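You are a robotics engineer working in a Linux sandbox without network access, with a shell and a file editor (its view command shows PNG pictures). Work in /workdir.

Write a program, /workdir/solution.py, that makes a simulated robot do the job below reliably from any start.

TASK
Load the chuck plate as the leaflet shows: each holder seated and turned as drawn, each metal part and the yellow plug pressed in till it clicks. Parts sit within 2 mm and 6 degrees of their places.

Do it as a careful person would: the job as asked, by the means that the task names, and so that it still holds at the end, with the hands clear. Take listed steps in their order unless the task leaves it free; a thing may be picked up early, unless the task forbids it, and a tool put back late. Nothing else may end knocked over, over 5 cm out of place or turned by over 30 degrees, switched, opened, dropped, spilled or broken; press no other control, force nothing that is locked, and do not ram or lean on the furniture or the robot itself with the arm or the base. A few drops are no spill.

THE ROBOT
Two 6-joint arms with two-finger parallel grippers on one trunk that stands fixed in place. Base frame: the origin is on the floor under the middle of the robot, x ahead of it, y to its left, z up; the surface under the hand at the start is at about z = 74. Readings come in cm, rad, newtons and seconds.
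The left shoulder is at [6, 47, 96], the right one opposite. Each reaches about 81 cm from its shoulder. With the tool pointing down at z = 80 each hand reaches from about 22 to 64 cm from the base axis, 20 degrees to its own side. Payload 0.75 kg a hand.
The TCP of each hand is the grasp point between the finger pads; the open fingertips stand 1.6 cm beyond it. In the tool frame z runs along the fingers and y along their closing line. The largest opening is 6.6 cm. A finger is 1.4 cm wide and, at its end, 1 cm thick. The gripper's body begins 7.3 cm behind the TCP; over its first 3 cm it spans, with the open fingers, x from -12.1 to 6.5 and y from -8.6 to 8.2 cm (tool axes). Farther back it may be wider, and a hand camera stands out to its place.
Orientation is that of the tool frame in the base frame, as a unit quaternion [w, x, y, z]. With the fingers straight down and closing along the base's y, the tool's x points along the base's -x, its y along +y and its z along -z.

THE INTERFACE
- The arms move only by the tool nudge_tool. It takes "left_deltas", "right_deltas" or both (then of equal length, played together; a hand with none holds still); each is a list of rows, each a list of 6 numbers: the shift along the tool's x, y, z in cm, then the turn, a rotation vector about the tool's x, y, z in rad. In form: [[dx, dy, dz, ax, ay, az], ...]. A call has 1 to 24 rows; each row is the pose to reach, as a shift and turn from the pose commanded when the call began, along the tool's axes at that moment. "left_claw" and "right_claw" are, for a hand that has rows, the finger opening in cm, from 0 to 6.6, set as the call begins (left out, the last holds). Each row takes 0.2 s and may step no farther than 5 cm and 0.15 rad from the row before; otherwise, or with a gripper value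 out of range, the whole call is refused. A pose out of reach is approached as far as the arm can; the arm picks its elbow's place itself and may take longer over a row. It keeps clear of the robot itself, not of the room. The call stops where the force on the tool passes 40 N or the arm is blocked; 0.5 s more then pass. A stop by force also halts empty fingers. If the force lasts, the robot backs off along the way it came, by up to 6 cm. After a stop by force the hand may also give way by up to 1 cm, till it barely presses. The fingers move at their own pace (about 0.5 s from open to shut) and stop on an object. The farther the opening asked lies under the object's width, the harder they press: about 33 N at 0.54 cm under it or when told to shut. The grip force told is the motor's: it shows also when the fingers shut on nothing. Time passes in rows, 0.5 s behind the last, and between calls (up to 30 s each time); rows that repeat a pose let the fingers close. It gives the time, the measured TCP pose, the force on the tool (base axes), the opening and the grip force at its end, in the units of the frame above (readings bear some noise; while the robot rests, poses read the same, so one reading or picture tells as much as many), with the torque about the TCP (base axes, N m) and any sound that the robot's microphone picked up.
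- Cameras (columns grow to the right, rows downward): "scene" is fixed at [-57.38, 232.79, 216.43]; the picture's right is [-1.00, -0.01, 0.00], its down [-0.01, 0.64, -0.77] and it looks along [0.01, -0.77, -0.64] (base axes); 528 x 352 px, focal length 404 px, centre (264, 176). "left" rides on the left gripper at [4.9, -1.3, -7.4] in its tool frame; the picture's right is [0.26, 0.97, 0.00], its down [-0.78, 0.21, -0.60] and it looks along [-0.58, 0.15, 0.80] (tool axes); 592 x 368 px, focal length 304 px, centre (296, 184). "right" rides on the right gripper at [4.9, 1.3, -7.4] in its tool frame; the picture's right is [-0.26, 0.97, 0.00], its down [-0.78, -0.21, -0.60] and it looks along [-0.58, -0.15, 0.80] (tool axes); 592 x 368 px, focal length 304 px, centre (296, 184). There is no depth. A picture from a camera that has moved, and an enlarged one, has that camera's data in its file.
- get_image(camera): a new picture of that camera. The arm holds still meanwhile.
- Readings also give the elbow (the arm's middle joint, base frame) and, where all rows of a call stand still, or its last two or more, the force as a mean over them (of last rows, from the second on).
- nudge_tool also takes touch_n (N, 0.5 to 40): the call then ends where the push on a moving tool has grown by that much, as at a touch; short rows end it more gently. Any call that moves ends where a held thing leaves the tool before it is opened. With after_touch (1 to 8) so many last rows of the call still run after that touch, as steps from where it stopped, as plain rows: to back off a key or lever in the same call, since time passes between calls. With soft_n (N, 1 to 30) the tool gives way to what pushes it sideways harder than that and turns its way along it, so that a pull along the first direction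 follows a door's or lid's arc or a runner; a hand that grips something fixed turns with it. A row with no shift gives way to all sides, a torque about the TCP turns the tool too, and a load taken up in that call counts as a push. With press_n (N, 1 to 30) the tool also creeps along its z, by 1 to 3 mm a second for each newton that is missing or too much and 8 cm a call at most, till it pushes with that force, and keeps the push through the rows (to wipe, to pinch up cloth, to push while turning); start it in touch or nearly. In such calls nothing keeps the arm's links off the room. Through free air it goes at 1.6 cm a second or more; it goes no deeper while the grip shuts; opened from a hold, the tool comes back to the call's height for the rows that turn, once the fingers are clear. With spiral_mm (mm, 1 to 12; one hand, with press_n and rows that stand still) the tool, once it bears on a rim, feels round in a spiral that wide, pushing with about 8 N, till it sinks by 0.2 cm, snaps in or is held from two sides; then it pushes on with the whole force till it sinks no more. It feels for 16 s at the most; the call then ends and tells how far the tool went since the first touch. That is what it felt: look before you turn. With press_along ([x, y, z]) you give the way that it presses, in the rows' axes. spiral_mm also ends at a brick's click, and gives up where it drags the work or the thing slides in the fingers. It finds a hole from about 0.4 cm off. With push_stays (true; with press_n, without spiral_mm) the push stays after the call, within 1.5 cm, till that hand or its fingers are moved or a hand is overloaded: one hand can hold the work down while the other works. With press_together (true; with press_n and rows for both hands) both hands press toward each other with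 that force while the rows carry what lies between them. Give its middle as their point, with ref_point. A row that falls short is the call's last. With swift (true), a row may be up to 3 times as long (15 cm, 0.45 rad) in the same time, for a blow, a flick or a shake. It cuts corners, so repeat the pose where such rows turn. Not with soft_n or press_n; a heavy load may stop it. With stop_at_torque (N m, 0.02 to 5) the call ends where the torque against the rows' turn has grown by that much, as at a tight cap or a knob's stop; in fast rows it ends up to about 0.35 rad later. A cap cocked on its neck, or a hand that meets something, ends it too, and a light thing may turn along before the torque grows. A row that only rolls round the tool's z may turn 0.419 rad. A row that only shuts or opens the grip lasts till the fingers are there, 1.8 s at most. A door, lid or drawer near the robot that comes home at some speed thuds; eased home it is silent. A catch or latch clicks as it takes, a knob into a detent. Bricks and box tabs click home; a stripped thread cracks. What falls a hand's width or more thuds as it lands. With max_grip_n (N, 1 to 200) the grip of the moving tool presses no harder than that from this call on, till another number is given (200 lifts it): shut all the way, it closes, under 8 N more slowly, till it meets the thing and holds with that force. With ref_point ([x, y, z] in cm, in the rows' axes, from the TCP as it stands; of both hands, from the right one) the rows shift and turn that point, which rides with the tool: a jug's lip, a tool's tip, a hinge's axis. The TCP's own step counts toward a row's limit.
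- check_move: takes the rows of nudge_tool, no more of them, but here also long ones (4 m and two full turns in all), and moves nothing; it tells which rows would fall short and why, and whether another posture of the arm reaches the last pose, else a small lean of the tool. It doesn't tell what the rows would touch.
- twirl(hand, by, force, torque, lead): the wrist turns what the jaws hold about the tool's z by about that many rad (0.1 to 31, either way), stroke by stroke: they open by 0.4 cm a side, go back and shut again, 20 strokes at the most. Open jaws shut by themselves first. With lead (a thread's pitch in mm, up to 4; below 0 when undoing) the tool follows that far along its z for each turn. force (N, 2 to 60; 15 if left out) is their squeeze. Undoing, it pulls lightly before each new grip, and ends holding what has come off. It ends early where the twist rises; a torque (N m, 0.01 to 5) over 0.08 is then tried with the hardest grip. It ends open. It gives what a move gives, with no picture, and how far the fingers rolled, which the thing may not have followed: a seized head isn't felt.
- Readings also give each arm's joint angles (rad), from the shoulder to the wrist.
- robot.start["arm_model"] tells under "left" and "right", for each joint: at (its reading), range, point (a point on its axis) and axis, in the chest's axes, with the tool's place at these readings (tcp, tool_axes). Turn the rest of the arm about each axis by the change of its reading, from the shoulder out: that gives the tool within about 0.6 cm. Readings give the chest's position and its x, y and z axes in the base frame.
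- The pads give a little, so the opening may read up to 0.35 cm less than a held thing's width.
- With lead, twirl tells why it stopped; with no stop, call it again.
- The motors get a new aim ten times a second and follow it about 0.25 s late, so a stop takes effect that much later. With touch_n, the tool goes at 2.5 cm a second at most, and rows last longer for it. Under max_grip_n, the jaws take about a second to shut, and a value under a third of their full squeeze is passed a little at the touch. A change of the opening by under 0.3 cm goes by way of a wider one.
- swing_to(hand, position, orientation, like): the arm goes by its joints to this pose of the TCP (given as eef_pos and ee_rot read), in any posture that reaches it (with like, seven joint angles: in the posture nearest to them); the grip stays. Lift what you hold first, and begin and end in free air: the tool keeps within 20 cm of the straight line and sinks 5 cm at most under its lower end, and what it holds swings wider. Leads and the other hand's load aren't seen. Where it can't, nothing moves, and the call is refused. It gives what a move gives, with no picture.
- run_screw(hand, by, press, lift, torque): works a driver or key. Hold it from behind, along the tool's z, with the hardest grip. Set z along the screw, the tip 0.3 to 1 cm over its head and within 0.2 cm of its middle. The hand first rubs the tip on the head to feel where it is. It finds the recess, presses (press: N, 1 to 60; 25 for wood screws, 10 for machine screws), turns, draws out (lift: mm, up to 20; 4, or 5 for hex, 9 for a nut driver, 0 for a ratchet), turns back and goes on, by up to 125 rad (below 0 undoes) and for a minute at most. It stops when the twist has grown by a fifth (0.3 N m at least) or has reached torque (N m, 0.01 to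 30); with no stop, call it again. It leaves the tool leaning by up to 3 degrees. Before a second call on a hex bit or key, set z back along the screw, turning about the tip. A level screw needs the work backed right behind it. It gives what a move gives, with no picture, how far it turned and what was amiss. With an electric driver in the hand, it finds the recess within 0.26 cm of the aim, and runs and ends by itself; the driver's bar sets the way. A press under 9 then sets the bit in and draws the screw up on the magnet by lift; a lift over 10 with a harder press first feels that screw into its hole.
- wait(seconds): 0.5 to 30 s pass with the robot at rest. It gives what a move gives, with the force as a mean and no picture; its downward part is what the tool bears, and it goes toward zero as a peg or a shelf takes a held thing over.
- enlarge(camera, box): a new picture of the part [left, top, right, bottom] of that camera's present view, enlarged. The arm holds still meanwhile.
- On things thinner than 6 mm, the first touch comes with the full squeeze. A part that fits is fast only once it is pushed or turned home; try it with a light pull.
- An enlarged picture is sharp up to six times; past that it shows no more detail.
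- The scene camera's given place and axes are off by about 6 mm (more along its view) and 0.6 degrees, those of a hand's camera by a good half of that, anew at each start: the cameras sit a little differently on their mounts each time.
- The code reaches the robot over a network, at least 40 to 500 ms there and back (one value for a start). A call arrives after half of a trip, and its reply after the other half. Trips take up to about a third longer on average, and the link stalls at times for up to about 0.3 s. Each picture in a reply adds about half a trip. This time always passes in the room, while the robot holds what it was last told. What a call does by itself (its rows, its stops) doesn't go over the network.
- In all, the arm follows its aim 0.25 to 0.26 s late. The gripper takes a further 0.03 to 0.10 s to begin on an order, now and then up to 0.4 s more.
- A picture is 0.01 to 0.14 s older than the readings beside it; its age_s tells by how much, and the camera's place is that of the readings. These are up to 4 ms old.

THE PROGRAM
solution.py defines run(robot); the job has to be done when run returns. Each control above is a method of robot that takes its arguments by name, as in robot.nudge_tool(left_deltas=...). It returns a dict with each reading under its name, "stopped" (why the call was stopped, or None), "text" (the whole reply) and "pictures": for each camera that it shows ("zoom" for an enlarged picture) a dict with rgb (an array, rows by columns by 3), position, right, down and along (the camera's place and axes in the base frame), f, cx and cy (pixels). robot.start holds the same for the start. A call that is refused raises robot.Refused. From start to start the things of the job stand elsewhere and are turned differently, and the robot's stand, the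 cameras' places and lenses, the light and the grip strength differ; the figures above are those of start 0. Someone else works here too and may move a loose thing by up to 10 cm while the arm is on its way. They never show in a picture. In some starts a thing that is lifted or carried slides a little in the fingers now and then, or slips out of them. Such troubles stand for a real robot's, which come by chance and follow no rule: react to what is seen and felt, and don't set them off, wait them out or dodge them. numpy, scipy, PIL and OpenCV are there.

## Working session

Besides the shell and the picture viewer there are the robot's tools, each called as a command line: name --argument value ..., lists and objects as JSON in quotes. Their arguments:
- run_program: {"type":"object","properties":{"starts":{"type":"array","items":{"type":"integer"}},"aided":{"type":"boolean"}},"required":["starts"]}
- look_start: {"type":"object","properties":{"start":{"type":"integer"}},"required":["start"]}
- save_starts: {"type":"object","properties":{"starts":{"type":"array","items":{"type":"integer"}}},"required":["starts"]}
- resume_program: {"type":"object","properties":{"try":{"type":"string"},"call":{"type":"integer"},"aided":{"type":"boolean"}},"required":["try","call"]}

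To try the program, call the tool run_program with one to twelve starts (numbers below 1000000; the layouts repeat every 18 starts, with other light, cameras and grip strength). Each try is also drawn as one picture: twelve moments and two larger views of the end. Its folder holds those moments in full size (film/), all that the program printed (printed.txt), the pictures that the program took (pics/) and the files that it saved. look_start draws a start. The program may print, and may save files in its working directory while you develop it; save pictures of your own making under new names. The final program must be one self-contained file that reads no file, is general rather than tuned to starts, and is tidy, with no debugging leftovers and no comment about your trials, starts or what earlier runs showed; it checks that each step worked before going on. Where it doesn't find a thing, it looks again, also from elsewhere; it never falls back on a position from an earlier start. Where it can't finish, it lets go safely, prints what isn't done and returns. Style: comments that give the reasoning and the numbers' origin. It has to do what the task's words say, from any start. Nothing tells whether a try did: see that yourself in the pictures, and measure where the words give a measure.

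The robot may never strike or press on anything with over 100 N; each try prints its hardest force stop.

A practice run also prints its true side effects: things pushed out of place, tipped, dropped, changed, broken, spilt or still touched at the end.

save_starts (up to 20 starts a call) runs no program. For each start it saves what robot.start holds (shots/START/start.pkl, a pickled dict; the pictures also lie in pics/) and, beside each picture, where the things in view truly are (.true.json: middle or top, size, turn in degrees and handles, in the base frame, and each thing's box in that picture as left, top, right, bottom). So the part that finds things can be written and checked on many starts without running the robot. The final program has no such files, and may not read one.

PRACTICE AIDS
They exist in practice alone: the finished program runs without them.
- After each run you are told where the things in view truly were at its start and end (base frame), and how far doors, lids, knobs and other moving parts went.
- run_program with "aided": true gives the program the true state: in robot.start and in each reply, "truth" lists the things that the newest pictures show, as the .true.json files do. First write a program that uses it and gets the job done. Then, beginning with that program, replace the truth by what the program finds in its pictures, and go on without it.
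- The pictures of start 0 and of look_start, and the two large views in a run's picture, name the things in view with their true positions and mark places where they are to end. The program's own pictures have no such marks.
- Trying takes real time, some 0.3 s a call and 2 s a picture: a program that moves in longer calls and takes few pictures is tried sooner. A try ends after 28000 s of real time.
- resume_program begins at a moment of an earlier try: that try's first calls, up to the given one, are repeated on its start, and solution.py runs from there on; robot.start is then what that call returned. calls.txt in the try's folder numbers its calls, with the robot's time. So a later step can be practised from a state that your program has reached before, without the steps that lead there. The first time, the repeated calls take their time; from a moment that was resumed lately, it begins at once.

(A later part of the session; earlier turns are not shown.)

```bash
cd /workdir && cat src/g_plan.py src/a_geom.py
```

```text
# ----------------------------------------------------------------------------------------------
# Planning.  One grasp has to suit both the place where a thing is taken and that where it is put.
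# If none does, because the thing lies on its side or on the other arm's half of the table, it is
# set down on the way and gripped anew.
# ----------------------------------------------------------------------------------------------

BACK_OFF, LIFT = 6.0, 6.0   # the open hand comes and goes along its fingers, a load straight up
LEG = 4.0                   # the cost of one leg; a lean of 40 degrees costs 1
BARRED = 12.0               # the cost of a grasp that has no room at all

Leg = collections.namedtuple('Leg', 'arm grasp width site last')


def opening_for(width):
    return np.minimum(OPEN, width + 2.2)


def stopovers(thing, standing):
    """Poses on the board in which a thing could be set down, and what speaks against each."""
    kind, obstacles, (left, right), (near, far) = thing.kind, screens_of(standing), BOARD_Y, BOARD_X
    spots = grid(np.arange(near + 3, far - 2, 3), np.arange(left + 3, right - 2, 3), [0])
    spots = spots[gaps(spots[:, None] + np.outer([3.1, 4.5, 7], EZ), obstacles) > 2.9]
    # A holder would topple off its spigot, so it lies down, or goes into the rack or a chuck.
    spins = yaws(360, 30 if kind is PLUG else 20)
    # Of two like sides, the one that is now higher stays up.
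    tips = about(EX, np.copysign(np.pi / 2, thing.pose[2, 1])), about(EY, np.copysign(np.pi / 2, -thing.pose[2, 0]))
    turns = np.vstack([spins @ tip for tip in tips if kind is not PLUG] + [spins] * (kind is not HOLDER))
    rises = -(kind.shape.corners @ turns[:, 2].T).min(0)
    sites = pose(spots[:, None] + np.outer(rises, EZ), turns).reshape(-1, 4, 4)
    points = carry(sites, kind.skin[::3])
    on_board = ((points[..., :2] > [near, left]) & (points[..., :2] < [far, right])).all((1, 2))
    points[..., 2] = np.maximum(points[..., 2], 1.55)           # the board itself is no obstacle
    sites = sites[on_board & (gaps(points, obstacles, 1.5) >= 1.5)]
    if kind is not HOLDER:
        return sites, np.full(len(sites), 0.5)
    holes = np.vstack([pose(hole + 0.56 * EZ, spins) for hole in RACK_HOLES]
                      + [pose(top + SEATS[HOLDER] * EZ, yaws(360, 90)) for top in CHUCKS.values()])
    holes = holes[gaps(carry(holes, kind.skin), obstacles[1:]) > 1.0]
    return np.vstack([sites, holes]), np.r_[np.full(len(sites), 0.5), np.zeros(len(holes))]


class Plan:
    """The cheapest way to bring a thing to one of the goals: its `cost`, and its `legs`.

    A table holds the cost of each grasp of each arm at each site: the start, the goals, the
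    stopovers.  It begins with reach and lean alone; the slow test for clearance is added to the
    most promising entries until the best way passes through none but tested ones.
    """

    def __init__(self, cell, thing, goals, banned=(), direct=False):
        self.arms, self.thing, self.kind, self.banned = cell.arms, thing, thing.kind, banned
        self.obstacles = [cell.obstacles(arm, [thing], with_other_arm=False) for arm in cell.arms]
        self.sites, self.ends = np.array([thing.pose, *goals]), 1 + len(goals)
        self.risks, self.known = np.zeros(self.ends), {}
        # A goal is barred while another thing is in it or over it.
        loose = screens_of(cell.standing([thing, cell.board]))
        for height in (0, 3, 6):
            self.risks[1:][gaps(carry(raised(goals, height), self.kind.skin), loose) < -0.25] = np.inf
        self.grasps, self.widths = self.kind.grasps, self.kind.widths
        self.drawbacks = 0.3 * (self.widths > 5.5)              # the open hand is barely wider
        self.carrier = cell.carrier(thing)
        if self.carrier:
            self.add(inverse(self.carrier.in_hand)[None], [self.carrier.gripped], [0])
        self.solve()
        if self.cost > 2.5 * LEG and not direct:
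            if not self.carrier and self.easiest_start() > 0.75 * LEG:
                for number, face in itertools.product((0, 1), self.kind.faces):
                    self.add(*self.makeshifts(number, *face))
            sites, risks = stopovers(thing, cell.standing([thing]))
            self.sites, self.risks = np.vstack([self.sites, sites]), np.r_[self.risks, risks]
            self.solve()

    def add(self, grasps, widths, drawbacks):
        self.grasps = np.vstack([self.grasps, grasps])
        self.widths, self.drawbacks = np.r_[self.widths, widths], np.r_[self.drawbacks, drawbacks]

    def strain(self, arm, tools, lifting=True):
        """The cost of a tool's poses for their lean, and for the arm's limits of reach and strength."""
        postures = arm.posture_for(tools)
        spare, costs = arm.leeway(postures), np.full(len(tools), np.inf)
        within, weight = spare > 0, self.kind.weight
        postures, lean = postures[within], np.arccos(np.clip(-tools[within, 2, 2], -1, 1))
        excess = burden(postures, weight) - arm.strength
        heavy = np.clip(1 + excess / 0.04, 0, 1)
        # What is too heavy for the shoulder has to be raised by the elbow, which needs bend to
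        # spare, and be folded in by the wrist, which has to relieve the shoulder enough.
        folded = postures * [1, 1, 1, 0, 0, 1] + [0, 0, -0.15, 0.8, JOINTS_HIGH[4], 0]
        lift = 0.5 * heavy + 60 * (burden(folded, weight) - arm.strength + 0.01).clip(0)
        # The more burden and the straighter the elbow, the more force the joints' friction feigns.
        # The robot begins to stop for it where this ratio is about 1.1.
        feigned = np.exp((burden(postures, weight) / np.sqrt(postures[:, 2]) - 1.08) / 0.08)
        costs[within] = ((lean / (40 * DEG)) ** 2 + 2 * np.exp(-spare[within] / 0.12) + 0.5 * heavy + feigned
                         + 10 * excess.clip(0) + np.broadcast_to(lifting, len(tools))[within] * lift)
        return costs

    def crowding(self, number, tools, widths, at_goal=False, quick=False):
        """The cost of an arm's grasps for what is near the hand as it comes, grips and lifts."""
        arm, obstacles = self.arms[number], self.obstacles[number]
        stations = [tools, drawn_back(tools, 0.5 * BACK_OFF)] + ([] if quick else [
            drawn_back(tools, 0.25 * BACK_OFF), drawn_back(tools, BACK_OFF), raised(tools, LIFT / 2),
            raised(tools, LIFT)])
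        postures = arm.posture_for(np.stack(stations, 1))
        usable = (arm.leeway(postures).min(1) > -0.05) & (np.ptp(postures, axis=1).max(1) < 0.9)
        for other, T in self.banned:
            usable &= (other is not arm) | (norm(step_between(tools, T) * [1, 1, 1, 3, 3, 3]) > 1.5)
        costs = np.full(len(tools), np.inf)
        loose = [obstacle for obstacle in obstacles if obstacle[0] in LOOSE_SOLIDS]
        for width in np.unique(widths[usable]):
            some = usable & (widths == width)
            fingers, rest = arm.skin(postures[some], opening_for(width))
            # The fingers may come within millimetres of what is fixed, or what they fit a part to.
            costs[some] = sum(BARRED * np.exp(-gaps(points, near).min(1) / scale) for points, near, scale in (
                (rest, obstacles, 0.55), (fingers, [] if at_goal else loose, 0.28), (fingers, obstacles, 0.11)))
        return costs

    def easiest_start(self):
        least = np.inf
        for column in np.argsort(self.costs[0])[:40]:
            self.test(np.array([0]), np.array([column]))
            least = min(least, self.costs[0, column])
        return least

    def makeshifts(self, number, axis, width, low, high):
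        """Grasps for a thing that is hard to get at: anywhere on a pair of faces, and up to 15
        degrees askew.  They are sampled ever more narrowly round the best samples so far.
        """
        arm, thing = self.arms[number], self.thing
        # The pads' place on the faces, the skew, the lean about the closing line, and the side.
        samples, scales = RANDOM.uniform(-1, 1, (6000, 7)), np.array([3, 3, 3, 3, 3, 1, 0])
        for spread in (0.12, 0.08, 0.04, 0.02, 0):
            places = low + (high - low) * (samples[:, :3] + 1) / 2
            skews = np.insert(15 * DEG * samples[:, 3:5] / norm(samples[:, 3:5]).clip(1)[:, None], 1, 0, 1)
            axes = (turn(np.cross(EY, axis) * np.pi / 2) @ about(EZ, np.pi * (samples[:, 6] > 0))
                    @ about(EY, 1.1 * np.pi * samples[:, 5]) @ turn(skews))
            grasps = drawn_back(pose(places, axes), PAD)
            # Weight that hangs beside the pads' line may swivel the thing.
            arms_length = norm(np.cross(places - thing.kind.centre, axis))
            drawbacks = 1.5 + (norm(skews) / (12 * DEG)) ** 2 + (thing.kind.weight * arms_length / 10) ** 2
            tools = thing.pose @ grasps
            costs = self.strain(arm, tools) + drawbacks + 1000 * (tools[:, 2, 2] > 0)
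            some = np.argsort(costs)[:250]
            some = some[costs[some] < 1000]
            if not len(some):
                break
            hand = np.vstack([PALM_SKIN] + [carry(T, FINGER_SKIN) for T in finger_frames(opening_for(width))])
            drawbacks[some] += BARRED * np.exp(-gaps(carry(grasps[some], hand), [(thing.shape.solids, pose())]) / 0.12)
            costs = (self.strain(arm, tools[some]) + drawbacks[some]
                     + self.crowding(number, tools[some], np.full(len(some), width), quick=True))
            some = some[np.argsort(costs)[:20]]
            samples = np.vstack([samples[some], samples[RANDOM.choice(some, 300)]
                                 + RANDOM.normal(0, spread, (300, 7)) * scales]).clip(-1, 1)
        return grasps[some[:8]], np.full(len(some[:8]), width), drawbacks[some[:8]]

    def test(self, sites, columns):
        """Adds their crowding to entries of the table.  Like poses of the tool are tested once."""
        fresh = ~self.tested[sites, columns] & np.isfinite(self.costs[sites, columns])
        self.tested[sites, columns] = True
        numbers, grasps = np.divmod(columns, len(self.grasps))
        for number, at_goal in itertools.product((0, 1), (False, True)):
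            some = fresh & (numbers == number) & (((sites > 0) & (sites < self.ends)) == at_goal)
            tools, widths = self.sites[sites[some]] @ self.grasps[grasps[some]], self.widths[grasps[some]]
            keys = [(number, width, *T.round(2).flat) for T, width in zip(tools, widths)]
            new = list({key: k for k, key in enumerate(keys) if key not in self.known}.values())
            if new:
                costs = self.crowding(number, tools[new], widths[new], at_goal)
                self.known.update(zip([keys[k] for k in new], np.where(costs < BARRED, costs, np.inf)))
            self.costs[sites[some], columns[some]] += [self.known[key] for key in keys]

    def tabulate(self):
        """A row for each site; the columns are the grasps of one arm, then those of the other."""
        tools, count = self.sites[:, None] @ self.grasps, len(self.grasps)
        # Ruling out at once what would put the palm through the table saves most of the work.
        floor = (self.kind.shape.corners @ self.sites[:, 2, :3].T).min(0) + self.sites[:, 2, 3]
        lowest = (tools[..., 2, :] @ np.c_[np.vstack(PALM), np.ones(8 * len(PALM))].T).min(-1)
        usable = (tools[..., 2, 2] < 0) & (lowest > np.minimum(floor, 0)[:, None] - 0.2)
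        if not self.carrier:                    # a makeshift is no grasp to fit a thing with
            usable[1:self.ends, len(self.kind.grasps):] = False
        costs = np.full((2, *usable.shape), np.inf, np.float32)
        rows = np.nonzero(usable)[0]
        for arm, table in zip(self.arms, costs):
            table[usable] = self.strain(arm, tools[usable], (rows == 0) | (rows >= self.ends))
        costs += self.risks[:, None] + self.drawbacks
        self.costs, self.tested = np.hstack(costs), np.zeros((len(self.sites), 2 * count), bool)
        if self.carrier:
            self.costs[0], self.tested[0] = np.inf, True
            self.costs[0, (1 + self.arms.index(self.carrier)) * count - 1] = 0

    def solve(self):
        self.tabulate()
        self.cost, self.legs, rows = np.inf, [], np.arange(len(self.sites))
        for batch in range(40, 2000, 20):
            # The least costs from the start to each site and grasp, and from each to a goal.
            to_site = np.where(rows == 0, 0, np.inf).astype(np.float32)
            from_site = np.where((rows > 0) & (rows < self.ends), 0, np.inf).astype(np.float32)
            for _ in range(4):
                to_grasp = (to_site[:, None] + self.costs).min(0) + LEG
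                from_grasp = (from_site[:, None] + self.costs).min(0) + LEG
                to_site = np.minimum(to_site, (to_grasp + self.costs).min(1))
                from_site = np.minimum(from_site, (from_grasp + self.costs).min(1))
            if np.isinf(from_site[0]):
                return
            site, legs, entries = 0, [], []
            while from_site[site] > 0:
                column = (from_grasp + self.costs[site]).argmin()
                entries.append((site, column))
                site = (from_site + self.costs[:, column]).argmin()
                entries.append((site, column))
                number, k = divmod(column, len(self.grasps))
                legs.append(Leg(self.arms[number], self.grasps[k], self.widths[k], self.sites[site],
                                site < self.ends))
            if all(self.tested[entry] for entry in entries):
                self.cost, self.legs = from_site[0], legs
                return
            through = self.costs + np.minimum(to_site[:, None] + from_grasp, from_site[:, None] + to_grasp)
            through[self.tested] = np.inf
            through[:self.ends] -= LEG              # a flaw at an end rules out most ways at once
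            through[tuple(zip(*entries))] -= 100
            self.test(*np.divmod(np.argsort(through, None)[:batch], through.shape[1]))


LOOSE_SOLIDS = [kind.shape.solids for kind in KINDS]
import collections
import contextlib
import itertools

import cv2
import numpy as np
from scipy.sparse.csgraph import dijkstra
from scipy.spatial import ConvexHull
from scipy.spatial.transform import Rotation

# ----------------------------------------------------------------------------------------------
# Poses.  A pose is a 4 x 4 matrix, or a stack of them; lengths are in cm and angles in rad.
# ----------------------------------------------------------------------------------------------

EX, EY, EZ = np.eye(3)
DEG = np.pi / 180


def norm(v):
    return np.linalg.norm(v, axis=-1)


def unit(v):
    return v / np.maximum(norm(v), 1e-9)[..., None]


def turn(vector):
    vector = np.array(vector, float)
    return Rotation.from_rotvec(vector.reshape(-1, 3)).as_matrix().reshape(vector.shape + (3,))


def about(axis, angle):
    """Rodrigues' formula, for one axis and any number of angles."""
    cross, angle = np.cross(np.eye(3), axis), np.asarray(angle)[..., None, None]
    return np.eye(3) + np.sin(angle) * cross + (1 - np.cos(angle)) * (cross @ cross)


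def turn_of(matrix):
    return Rotation.from_matrix(matrix.reshape(-1, 3, 3)).as_rotvec().reshape(matrix.shape[:-1])


def pose(place=(0, 0, 0), axes=np.eye(3)):
    T = np.zeros(np.broadcast_shapes(np.shape(place)[:-1], axes.shape[:-2]) + (4, 4))
    T[..., :3, :3], T[..., :3, 3], T[..., 3, 3] = axes, place, 1
    return T


def inverse(T):
    return np.linalg.inv(T)


def carry(T, points):
    """Points of a frame as they lie in the outer one: one set for each pose of a stack."""
    return points @ np.swapaxes(T[..., :3, :3], -1, -2) + (
        T[..., None, :3, 3] if np.ndim(points) > 1 else T[..., :3, 3])


def stepped(T, step):
    """T shifted by step[:3] and turned about its own origin by step[3:], in the outer axes."""
    return pose(T[..., :3, 3] + step[..., :3], turn(step[..., 3:]) @ T[..., :3, :3])


def step_between(A, B):
    """The step for which stepped(A, step) is B."""
    return np.concatenate([B[..., :3, 3] - A[..., :3, 3],
                           turn_of(B[..., :3, :3] @ np.swapaxes(A[..., :3, :3], -1, -2))], -1)


def raised(T, height):
    return pose(np.multiply.outer(height, EZ)) @ T


def drawn_back(T, length):
    """A tool's pose, drawn back along its fingers."""
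    return T @ pose(np.multiply.outer(length, -EZ))


def doubt(shift, degrees, axes=np.eye(3)):
    """The covariance of a step, from its standard deviations along and about the given axes."""
    scale = np.kron(np.eye(2), axes) * np.r_[np.broadcast_to(shift, 3),
                                             np.broadcast_to(degrees, 3) * DEG]
    return scale @ scale.T
```

```bash
cd /workdir && cat src/c_arm.py dev/log.py dev/p1.py dev/p5.py
```

```text
# ----------------------------------------------------------------------------------------------
# The arms.  Link lengths and joint ranges are those of robot.start["arm_model"]; the third of
# its seven joints is fixed and left out.  The wrist is kept bent one way, so that each pose has
# one posture and no move passes the straight wrist, where the forearm would spin.
# ----------------------------------------------------------------------------------------------

UPPER_ARM, FOREARM, HAND = np.array([5.96, 0, 30.0]), 30.0, 19.97
JOINT_AXES = np.array([EZ, EY, EY, EZ, EY, EZ])
# The ranges less a margin for the commands' lead, with elbow and wrist never quite stretched.
JOINTS_LOW = np.array([-2.0, -1.6, 0.42, -2.4, 0.17, -2.95])
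JOINTS_HIGH = np.array([2.0, 1.15, 2.7, 2.4, 2.08, 2.95])
OPEN = 6.6
BOARD_HEIGHT = 75.0         # the task's table height of 74, and the board's thickness


def links(q):
    """The frames of the six joints and of the tool, in the shoulder's frame."""
    frames, T = [], pose()
    for k, reach in enumerate((0 * EZ, 0 * EZ, UPPER_ARM, 0 * EZ, FOREARM * EZ, 0 * EZ)):
        T = T @ pose(reach, about(JOINT_AXES[k], q[..., k]))
        frames.append(T)
    return frames + [T @ pose(HAND * EZ)]


def joints_for(T):
    """The joint angles that put the tool at T in the shoulder's frame; NaN beyond its reach."""
    wrist = T[..., :3, 3] - HAND * T[..., :3, 2]
    upper, kink = norm(UPPER_ARM), np.arctan2(UPPER_ARM[0], UPPER_ARM[2])
    bend = (norm(wrist) ** 2 - upper ** 2 - FOREARM ** 2) / (2 * upper * FOREARM)
    elbow = np.arccos(np.clip(bend, -1, 1))
    swing = np.arctan2(wrist[..., 1], wrist[..., 0])
    lean = (np.arctan2(norm(wrist[..., :2]), wrist[..., 2])
            - np.arctan2(FOREARM * np.sin(elbow), upper + FOREARM * np.cos(elbow)))
    M = about(EY, -lean - elbow) @ about(EZ, -swing) @ T[..., :3, :3]
    q = np.stack([swing, lean - kink, elbow + kink, np.arctan2(M[..., 1, 2], M[..., 0, 2]),
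                  np.arccos(np.clip(M[..., 2, 2], -1, 1)),
                  np.arctan2(M[..., 2, 1], -M[..., 2, 0])], -1)
    return np.where(np.abs(bend)[..., None] <= 1, q, np.nan)


def jacobians(q):
    """How the elbow, the wrist and the pads move, in m for each rad of each joint."""
    frames = links(q)
    axes = np.stack([T[..., :3, :3] @ axis for T, axis in zip(frames, JOINT_AXES)], -2)
    origins = np.stack([T[..., :3, 3] for T in frames[:6]], -2)
    return [np.cross(axes, T[..., None, :3, 3] - origins) * (np.arange(6) < joints)[:, None] / 100
            for T, joints in ((frames[2], 2), (frames[4], 3), (drawn_back(frames[6], -PAD), 6))]


def levers(q):
    """The lever, in units of 50 cm, with which the hand's weight bears on each joint."""
    _, wrist, pads = jacobians(q)
    return -(0.43 * wrist + 0.57 * pads)[..., 2] / 0.5


def moments(q, force):
    """The moments on the joints, in N m, of the arm's own weight and of a force at the pads.

    The arm weighs like 8 N at the elbow, 8 N at the wrist and 3.5 N at the pads.
    """
    elbow, wrist, pads = jacobians(q)
    return -(7.9 * elbow + 7.9 * wrist + 3.5 * pads)[..., 2], (pads @ force[..., None])[..., 0]


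# Measured from how far the readings trail the commands.  The motors make up for only a part of
# the arm's own weight, and the shoulder's gear has so much friction under load that it cannot
# lift against more than STALL, though it holds and lowers much more.
STIFFNESS = np.array([260, 260, 230, 50, 42, 50])               # N m / rad
UNBALANCED = np.array([0, 0.72, 0.53, 0.55, 0.3, 0])            # share of the own weight
FRICTION = np.array([0.15, 0.3, 0.3, 0.14, 0.18, 0.16]) * DEG
FRICTION_SHARE = np.array([0, 0.36, 0.1, 0.05, 0.05, 0])        # of the moment on the joint
STALL = 11.5                                                    # N m


def burden(q, weight):
    """The moment on the shoulder, as a share of what it can lift."""
    return sum(moments(q, -weight * EZ))[..., 1] / STALL


def trail(q, force, ways):
    """How far each joint trails its command; `ways` tells, from -1 to 1, which way it moves."""
    own, outer = moments(q, force)
    band = FRICTION + FRICTION_SHARE * np.abs(own + outer) / STIFFNESS
    return ways * band - (UNBALANCED * own + outer) / STIFFNESS


# The gripper in the tool's frame, as the task gives it and as the other hand's camera shows it.
# A finger's y counts from its pad.
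FINGER = [np.vstack([box((-0.4, 0.7), (0, 0.3), (1.65, 1.65)), box((-0.8, 0.9), (0, 1), (0.6, 0.6)),
                     box((-2.1, 1.7), (0.4, 2.5), (-3, -3))]),
          np.vstack([box((-2.1, 1.7), (0.4, 2.5), (-3, -3)), box(2.8, (0.6, 2.6), (-4.4, -4.4)),
                     box(2.2, (0.6, 2.6), (-7.3, -7.3))])]
PALM = [box(3.0, 8.6, (-10.0, -7.3)), box((-12.1, -4), 2.8, (-14.0, -9.0)),
        box((3, 6.5), 2.6, (-9.6, -6.9)), box((-4.5, 3), 3.5, (-22.0, -10.0))]
FINGER_SOLIDS, PALM_SOLIDS = Solids(FINGER), Solids(PALM)
FOREARM_SOLIDS = Solids([box(3.5, 4.0, (-3.0, FOREARM + 3))])
FINGER_SKIN, PALM_SKIN = skin(FINGER, 1.0), skin(PALM, 2.0)
FOREARM_SKIN = skin(FOREARM_SOLIDS.corners, 5.0)


def finger_frames(opening):
    """The second finger is the first one's mirror image."""
    return [np.diag([1.0, side, 1, 1]) @ pose(EY * opening / 2) for side in (1, -1)]


def read_pose(reply, side):
    w, x, y, z = reply[side + '_ee_rot']
    return pose(reply[side + '_eef_pos'], Rotation.from_quat([x, y, z, w]).as_matrix())


def camera_pose(picture):
    axes = np.c_[picture['right'], picture['down'], picture['along']]
    return pose(picture['position'], Rotation.from_matrix(axes).as_matrix())


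class Arm:
    """One arm, and what has been learnt about where its readings are wrong.

    The tool truly lies millimetres and degrees from where it is read.  Each picture of the board
    tells where the camera truly is, and a Kalman filter puts that down to five causes, six
    numbers each: the shoulder's place against the board, an offset of each joint, its sag under
    the hand's weight, its play (which is forgotten as the joint moves on), and the camera's seat.
    """

    SHOULDER, OFFSET, SAG, PLAY, SEAT = (slice(6 * k, 6 * k + 6) for k in range(5))
    PLAY_SIZE = 0.15 * DEG

    def __init__(self, robot, side):
        start = robot.start
        self.robot, self.side = robot, side
        self.shoulder = pose(np.add(start['chest position'], start['arm_model'][side]['point'][1]))
        self.seat = inverse(read_pose(start, side)) @ camera_pose(start['pictures'][side])
        self.guess = pose(-BOARD_HEIGHT * EZ)       # of the base frame's pose in the board's
        self.load, self.held = None, None           # the thing held, and its pose before the camera
        self.taught = False
        self.strength = 0.96                        # the burden that it is trusted to lift
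        self.errors = np.zeros(30)
        # The task gives the errors' sizes: 2 to 6 degrees at the tool, 3.5 mm and 0.35 degrees at
        # the camera's seat.  Shoulder and elbow move the tool by millimetres, so they err less.
        self.spread = np.diag(np.r_[2, 2, 0.3, np.array([0.15, 0.15, 3, 1, 1, 1, 2, 2, 3]) * DEG,
                                    np.array([0, 1, 1, 3, 3, 0]) * DEG + 1e-4, [self.PLAY_SIZE] * 6,
                                    [0.3] * 3, [0.3 * DEG] * 3] ** 2)
        self.q = None
        self.note(start)
        self.rebase()

    def note(self, reply):
        self.opening = reply[self.side + '_gripper_width']
        self.force = self.guess[:3, :3] @ reply[self.side + '_contact_force']
        q = joints_for(inverse(self.shoulder) @ read_pose(reply, self.side))
        if self.q is not None:
            self.forget_play(np.exp(-np.abs(q - self.q) / 0.3))
        self.q = q

    def rebase(self):
        """At the start and after a stop, the command is known only to lie near the reading."""
        self.wanted, self.push, self.command_doubt = self.q, np.zeros(3), 25.0
        self.command = links(self.q + 0.5 * trail(self.q, -self.weight * EZ, 0))[6]

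    @property
    def weight(self):
        return self.load.kind.weight if self.load else 0.0

    def forget_play(self, kept):
        keep = np.ones(30)
        keep[self.PLAY] = kept
        self.errors = keep * self.errors
        self.spread = np.outer(keep, keep) * self.spread + np.diag(1 - keep ** 2) * self.PLAY_SIZE ** 2

    def mount(self, errors=None):
        """The shoulder's frame in the board's."""
        errors = self.errors if errors is None else errors
        return stepped(self.guess @ self.shoulder, errors[..., self.SHOULDER])

    @property
    def base(self):
        return self.mount() @ inverse(self.shoulder)

    def joint_errors(self, q, errors):
        return errors[..., self.OFFSET] + errors[..., self.PLAY] + errors[..., self.SAG] * levers(q)

    @property
    def posture(self):
        """The true joint angles.  All planning is done in these."""
        return self.q + self.joint_errors(self.q, self.errors)

    @property
    def aim(self):
        """The posture that the arm was last told to take."""
        return self.wanted + self.joint_errors(self.wanted, self.errors)

    @property
    def tool(self):
        return self.tool_at(self.posture)

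    @property
    def eye(self):
        """The camera's pose in the tool's frame."""
        return stepped(self.seat, self.errors[self.SEAT])

    @property
    def in_hand(self):
        return self.eye @ self.held

    def tool_at(self, posture):
        return self.mount() @ links(posture)[6]

    def posture_for(self, T):
        return joints_for(inverse(self.mount()) @ T)

    def leeway(self, postures):
        """How far, in rad, each posture is from the nearest limit; below 0 beyond it or out of reach."""
        read = postures - self.errors[self.OFFSET]
        return np.nan_to_num(np.minimum(read - JOINTS_LOW, JOINTS_HIGH - read).min(-1), nan=-1)

    def camera_model(self):
        """The camera's pose, and how it changes with each of the errors."""
        errors = self.errors + np.vstack([np.zeros(30), 1e-4 * np.eye(30)])
        cameras = (self.mount(errors) @ links(self.q + self.joint_errors(self.q, errors))[6]
                   @ stepped(self.seat, errors[:, self.SEAT]))
        return cameras[0], step_between(cameras[0], cameras[1:]).T / 1e-4

    def camera(self):
        """Where the camera is expected, and the covariance of that."""
        camera, slope = self.camera_model()
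        return camera, slope @ self.spread @ slope.T

    def learn(self, camera, covariance):
        before, self.taught = self.errors, True
        for _ in range(3):                  # degrees of error are too much for one linear step
            expected, slope = self.camera_model()
            gain = self.spread @ slope.T @ inverse(slope @ self.spread @ slope.T + covariance)
            self.errors = before + gain @ (step_between(expected, camera)
                                           + slope @ (self.errors - before))
        self.spread = self.spread - gain @ slope @ self.spread
        self.spread = (self.spread + self.spread.T) / 2

    def fingers(self):
        return [(FINGER_SOLIDS, self.tool @ frame) for frame in finger_frames(self.opening)]

    def parts(self, posture=None):
        """The solids of the hand and the forearm, each with its pose."""
        frames = [self.mount() @ T for T in links(self.posture if posture is None else posture)]
        return [(PALM_SOLIDS, frames[6]), (FOREARM_SOLIDS, frames[2])] + [
            (FINGER_SOLIDS, frames[6] @ frame) for frame in finger_frames(self.opening)]

    def skin(self, postures, opening):
        """Points on the fingers, and on the rest of the arm, for each of the postures."""
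        frames = [self.mount() @ T for T in links(postures)]
        fingers = np.vstack([carry(frame, FINGER_SKIN) for frame in finger_frames(opening)])
        return carry(frames[6], fingers), np.concatenate(
            [carry(frames[6], PALM_SKIN), carry(frames[2], FOREARM_SKIN)], -2)

    def nudge(self, postures, rest=0, claw=None, push=None):
        """Passes through the postures, one a row, and stands for `rest` rows at the end.

        Each command leads its joint by the sag and the friction to be expected, and by what it
        takes to exert `push` (in N; given, even as zero, whenever the hand may touch something).
        Rows count from the last command, so that is kept track of; and after a free move, what
        the joints trail by beyond expectation corrects it.
        """
        wanted = postures - self.joint_errors(postures, self.errors)
        ways = [np.zeros(6)]
        for step in np.diff(np.vstack([self.q, wanted]), axis=0):
            ways.append(np.clip(ways[-1] + step / (0.08 * DEG), -1, 1))
        # The push changes gradually over the rows.
        before, self.push = self.push, np.zeros(3) if push is None else push
        pushes = np.linspace(before, self.push, len(wanted) + 1)[1:]
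        force = -self.weight * EZ - pushes @ self.mount()[:3, :3]
        trails = trail(wanted, force, np.array(ways[1:]))
        rows = step_between(pose(), inverse(self.command) @ links(wanted + trails)[6])
        # A change of the lead can make the first step longer than a row may be.
        first = int(max(norm(rows[0, :3]) / 4.5, norm(rows[0, 3:]) / 0.14)) + 1
        rows = np.vstack([np.outer(np.arange(1, first) / first, rows[0]), rows, *rows[[-1] * rest]])
        order = {self.side + '_deltas': rows[:24].round(5).tolist()}
        if claw is not None:
            order[self.side + '_claw'] = float(claw)
        reply = self.robot.nudge_tool(**order)
        self.note(reply)
        self.wanted, self.command = wanted[-1], self.command @ stepped(pose(), rows[:24][-1])
        MOVED(self, wanted, ways[-1], force, push, reply)
        surprise = step_between(self.command, links(self.q + trails[-1])[6])
        if reply['stopped']:
            self.rebase()
        elif push is None and norm(surprise[:3]) < 1.5 + self.command_doubt / 10:
            gain = self.command_doubt / (self.command_doubt + 1)
            self.command, self.command_doubt = stepped(self.command, gain * surprise), gain + 0.15
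        elif push is None:                  # one large surprise may be a touch, but not a series
            self.command_doubt += 15
        return reply




import pickle, time, os
LOG=[]; MOVES=[]; FLOG=open('trace.txt','w',buffering=1); CLOCK=[0]
np.set_printoptions(precision=2,suppress=True,linewidth=200)
def fmt(a):
    if isinstance(a,np.ndarray) and a.shape==(6,): return '[%.2f %.2f %.2f|%.1f %.1f %.1f]'%(*a[:3],*(a[3:]/DEG))
    if isinstance(a,(float,np.floating)): return '%.2f'%a
    return str(a)
def NOTE(*a): print('#%d'%len(LOG),*map(fmt,a),file=FLOG)
def MOVED(arm,wanted,ways,force,push,reply):
    MOVES.append(dict(n=len(LOG),side=arm.side,q=arm.q,wanted=wanted,ways=ways,force=force[-1],push=push,cmd=arm.command,load=arm.load and arm.load.kind.name,stop=reply['stopped'],F=reply[arm.side+'_contact_force'],doubt=arm.command_doubt))
    NOTE('   mv',arm.side[0],len(wanted),'t%.0f'%reply['clock'],'q',arm.q[[1,2,4]],'off',step_between(arm.tool_at(arm.aim),arm.tool),'F',(about(EZ,-arm.q[0])@reply[arm.side+'_contact_force']).round(0),'b%.2f'%burden(arm.q,arm.weight),'w',arm.opening,'' if push is None else push)
class Tap:
    """wraps the robot, logging everything"""
    def __init__(s,robot,start=None): s.r=robot; s.start=start or robot.start; s.Refused=robot.Refused
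    def __getattr__(s,name):
        f=getattr(s.r,name)
        def g(**k):
            r=f(**k); LOG.append(name); s.last=r
            if name=='nudge_tool':
                other=[l for l in r['text'].split('\n') if not l.startswith(('left_','right_','chest','clock','left joints','right joints','stops so far'))]
                if other: NOTE('  TEXT',' '.join(other)[:400])
            return r
        return g
def dump(extra=None): pickle.dump((MOVES,extra),open('moves.pkl','wb'))
def SAW(tag,shot,bodies):
    for n,p in enumerate(shot.pictures):
        im=np.ascontiguousarray((255*(p.rgb[:,:,::-1]/255.)**0.8).astype(np.uint8)); keep=shot.fingers; shot.fingers=keep[:2]
        for b,c in zip(bodies,itertools.cycle([(0,0,255),(0,255,0),(255,0,255),(255,255,0),(0,255,255),(255,128,0)])):
            some=shot.edges(b,screens_of([o for o in bodies if o is not b]))
            for u,v in p.project(carry(inverse(shot.pose)@b.pose,b.shape.points[some])):
                if 0<=u<im.shape[1]-1 and 0<=v<im.shape[0]-1: im[int(v+.5),int(u+.5)]=c
        shot.fingers=keep; cv2.imwrite('v%03d_%s%d.jpg'%(len(LOG),tag,n),cv2.rotate(im,cv2.ROTATE_180),[cv2.IMWRITE_JPEG_QUALITY,92])
def descr(p):
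    th=p.thing; at=th.pose; out=[]
    for a,G,w,to,last in p.legs:
        l=[np.arccos(-(T@G)[2,2])/DEG for T in (at,to)]; q=[a.posture_for(T@G) for T in (at,to)]; b=[burden(x,th.kind.weight) for x in q]; at=to
        mk='' if (np.abs(th.kind.grasps-G).max((1,2))<1e-6).any() else ' MK%s'%drawn_back(G,-PAD)[:3,3].round(1)
        out.append('%s%.1f%s %.0f>%.0f b%.2f>%.2f e%.2f>%.2f@%.0f,%.0f%s'%(a.side[0],w,mk,*l,*b,q[0][2],q[1][2],*to[:2,3],'' if last else 'U' if to[2,2]>.9 else 'L'))
    return '%s %.1f [%s]'%(th.kind.name[-4:],p.cost,'; '.join(out))
def PLANNED(p): NOTE('PLAN',descr(p))
def CHECKPOINT(job):
    NOTE('CHECKPOINT','cpu %.0f'%time.process_time()); cell=job.cell; ix=lambda b:None if b is None else cell.things.index(b); G=sum(STEPS,[])
    pickle.dump(dict(start=cell.robot.start,calls=len(LOG),arms=[({k:v for k,v in a.__dict__.items() if k not in('robot','load')},ix(a.load)) for a in cell.arms],leaflet=cell.leaflet and cell.leaflet.pose,things=[(b.kind.name,b.pose) for b in cell.things],fitted={G.index(k):ix(b) for k,b in job.fitted.items()}),open(f'cp_{len(LOG)}.pkl','wb'))
def restore(robot,path):
    D=pickle.load(open(path,'rb')); job=Job(Tap(robot,D['start'])); cell=job.cell; KN={k.name:k for k in KINDS}; LOG.extend([None]*D['calls']); G=sum(STEPS,[])
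    cell.things=[Body(KN[n].shape,p,KN[n]) for n,p in D['things']]; cell.leaflet=Body(leaflet_shape(),D['leaflet']); cell.surveyed=True
    for a,(d,l) in zip(cell.arms,D['arms']): a.__dict__.update(d); a.load=None if l is None else cell.things[l]
    job.fitted={G[k]:cell.things[i] for k,i in D['fitted'].items()}
    return job
_print=print
def print(*a,**k):
    _print(*a,**k)
    if 'file' not in k: _print('#%d PRINT'%len(LOG),*a,file=FLOG)
RESUME=None
_run=run
def run(robot):
    try:
        if not RESUME: return _run(Tap(robot))
        job=restore(robot,RESUME); job.cell.find_board=lambda:None; ts=job.take_stock
        job.take_stock=lambda shots=():None if shots else ts()
        job.work(); job.finish()
    finally: dump(); NOTE('END cpu %.0f'%time.process_time())
exec(open('dev/prod.py').read()); exec(open('dev/data.py').read())
KN={k.name:k for k in KINDS}; _s=open('dev/log.py').read(); exec(_s[_s.index('def descr'):_s.index('def PLANNED')])
def mkjob(k):
    L,X=pickle.load(open(f'/workdir/runs/{RUNS.get(k,"010")}_start{k}/log.pkl','rb'))
    class R: start=X['start']
    job=Job(R); cell=job.cell; F,Lp,P=pickle.load(open(f'tmp/found{k}.pkl','rb'))
    for a,(g,e,s) in zip(cell.arms,X['arms']): a.guess,a.errors,a.spread=g,e,s; a.q=PARKED.copy()
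    cell.leaflet=Body(leaflet_shape(),Lp); cell.things=[Body(KN[n].shape,p,KN[n]) for n,p in F]; cell.surveyed=True
    for b in cell.things:
        if b.kind is SLIT_BLOCK and k in(0,2,4,9,15): b.pose=b.pose@pose(axes=about(EX,np.pi))
    return job
def mkcell(k): return mkjob(k).cell
def setq(a,q): a.q=q-a.joint_errors(q,a.errors); a.q=q-a.joint_errors(a.q,a.errors)
def simulate(job,routes=True):
    cell=job.cell; out=[]
    for n in range(20):
        p=job.next_plan()
        if not p: break
        a,G,w,site,last=p.legs[0]; th=p.thing; msg=descr(p)
        if routes:
          try:
            setq(cell.other(a),PARKED); a.opening=opening_for(w); cell.route(a,a.posture_for(drawn_back(th.pose@G,BACK_OFF)))
            a.load,a.opening,a.held=th,w,inverse(a.eye)@inverse(G); path=a.posture_for(raised(th.pose@G,np.linspace(0,LIFT,12)))
            if burden(path[0],a.weight)>a.strength: path=shoulder_spared(path)
            setq(a,path[-1]); t=time.time(); legs=cell.route(a,a.posture_for(raised(site,mouth_of(th.kind,site)+2.8)@G))
            if len(legs)>3 or time.time()-t>3: msg+=' R%d/%.0fs/room%.1f'%(len(legs),time.time()-t,cell.room(a,np.vstack(legs)).min())
          except Stuck as e: msg+=' NOROUTE(%s)'%('loaded' if a.load else 'empty')
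          a.load=None; setq(a,a.posture_for(drawn_back(site@G,BACK_OFF))); 
        th.pose=site; job.fitted.update({g:th for g in p.goals if last and g.holds(th)})
        if p.cost>7 or 'R' in msg: out.append(msg)
    return len(job.fitted),out
if __name__=='__main__':
  for k in map(int,sys.argv[1:]):
    job=mkjob(k); t=time.time(); n,out=simulate(job)
    print(k,'done',n,'t%.0f'%(time.time()-t),'\n    '.join(['']+out),flush=True)
exec(open('dev/p1.py').read().split("if __name__")[0])
def explain(p,number,G,w,draw):
    arm=p.arms[number]; T=p.thing.pose@G; q=arm.posture_for(T); ob=p.obstacles[number]
    st=np.stack([T,drawn_back(T,1.5),drawn_back(T,3.),drawn_back(T,6.),raised(T,3.)]); qs=arm.posture_for(st)
    f,r=arm.skin(qs[~np.isnan(qs).any(1)],opening_for(w))
    print('  %s w%.1f pad %s lean %.0f q %s b%.2f draw %.1f strain %.1f crowd %.1f leeway %s gapsF %.2f R %.2f'%(arm.side[0],w,drawn_back(G,-PAD)[:3,3].round(1),np.arccos(-T[2,2])/DEG,q.round(2),burden(q,p.kind.weight),draw,p.strain(arm,T[None])[0],p.crowding(number,T[None],np.array([w]))[0],arm.leeway(qs).round(2),gaps(f,ob).min(),gaps(r,ob).min()))
for k in map(int,sys.argv[1:]):
    job=mkjob(k); simulate(job,routes=False); cell=job.cell
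    for th in cell.things:
        if th in job.fitted.values() or abs(th.pose[2,2])>.9: continue
        print(k,th.kind.name,th.pose[:3,3],'axis',th.pose[:3,2])
        goals=[g for g in sum(STEPS,[]) if g.kind is th.kind and g not in job.fitted]
        p=job.plan(th,goals,direct=True)
        for number,face in itertools.product((0,1),th.kind.faces):
            G,W,D=p.makeshifts(number,*face)
            if len(G): explain(p,number,G[0],W[0],D[0])
```

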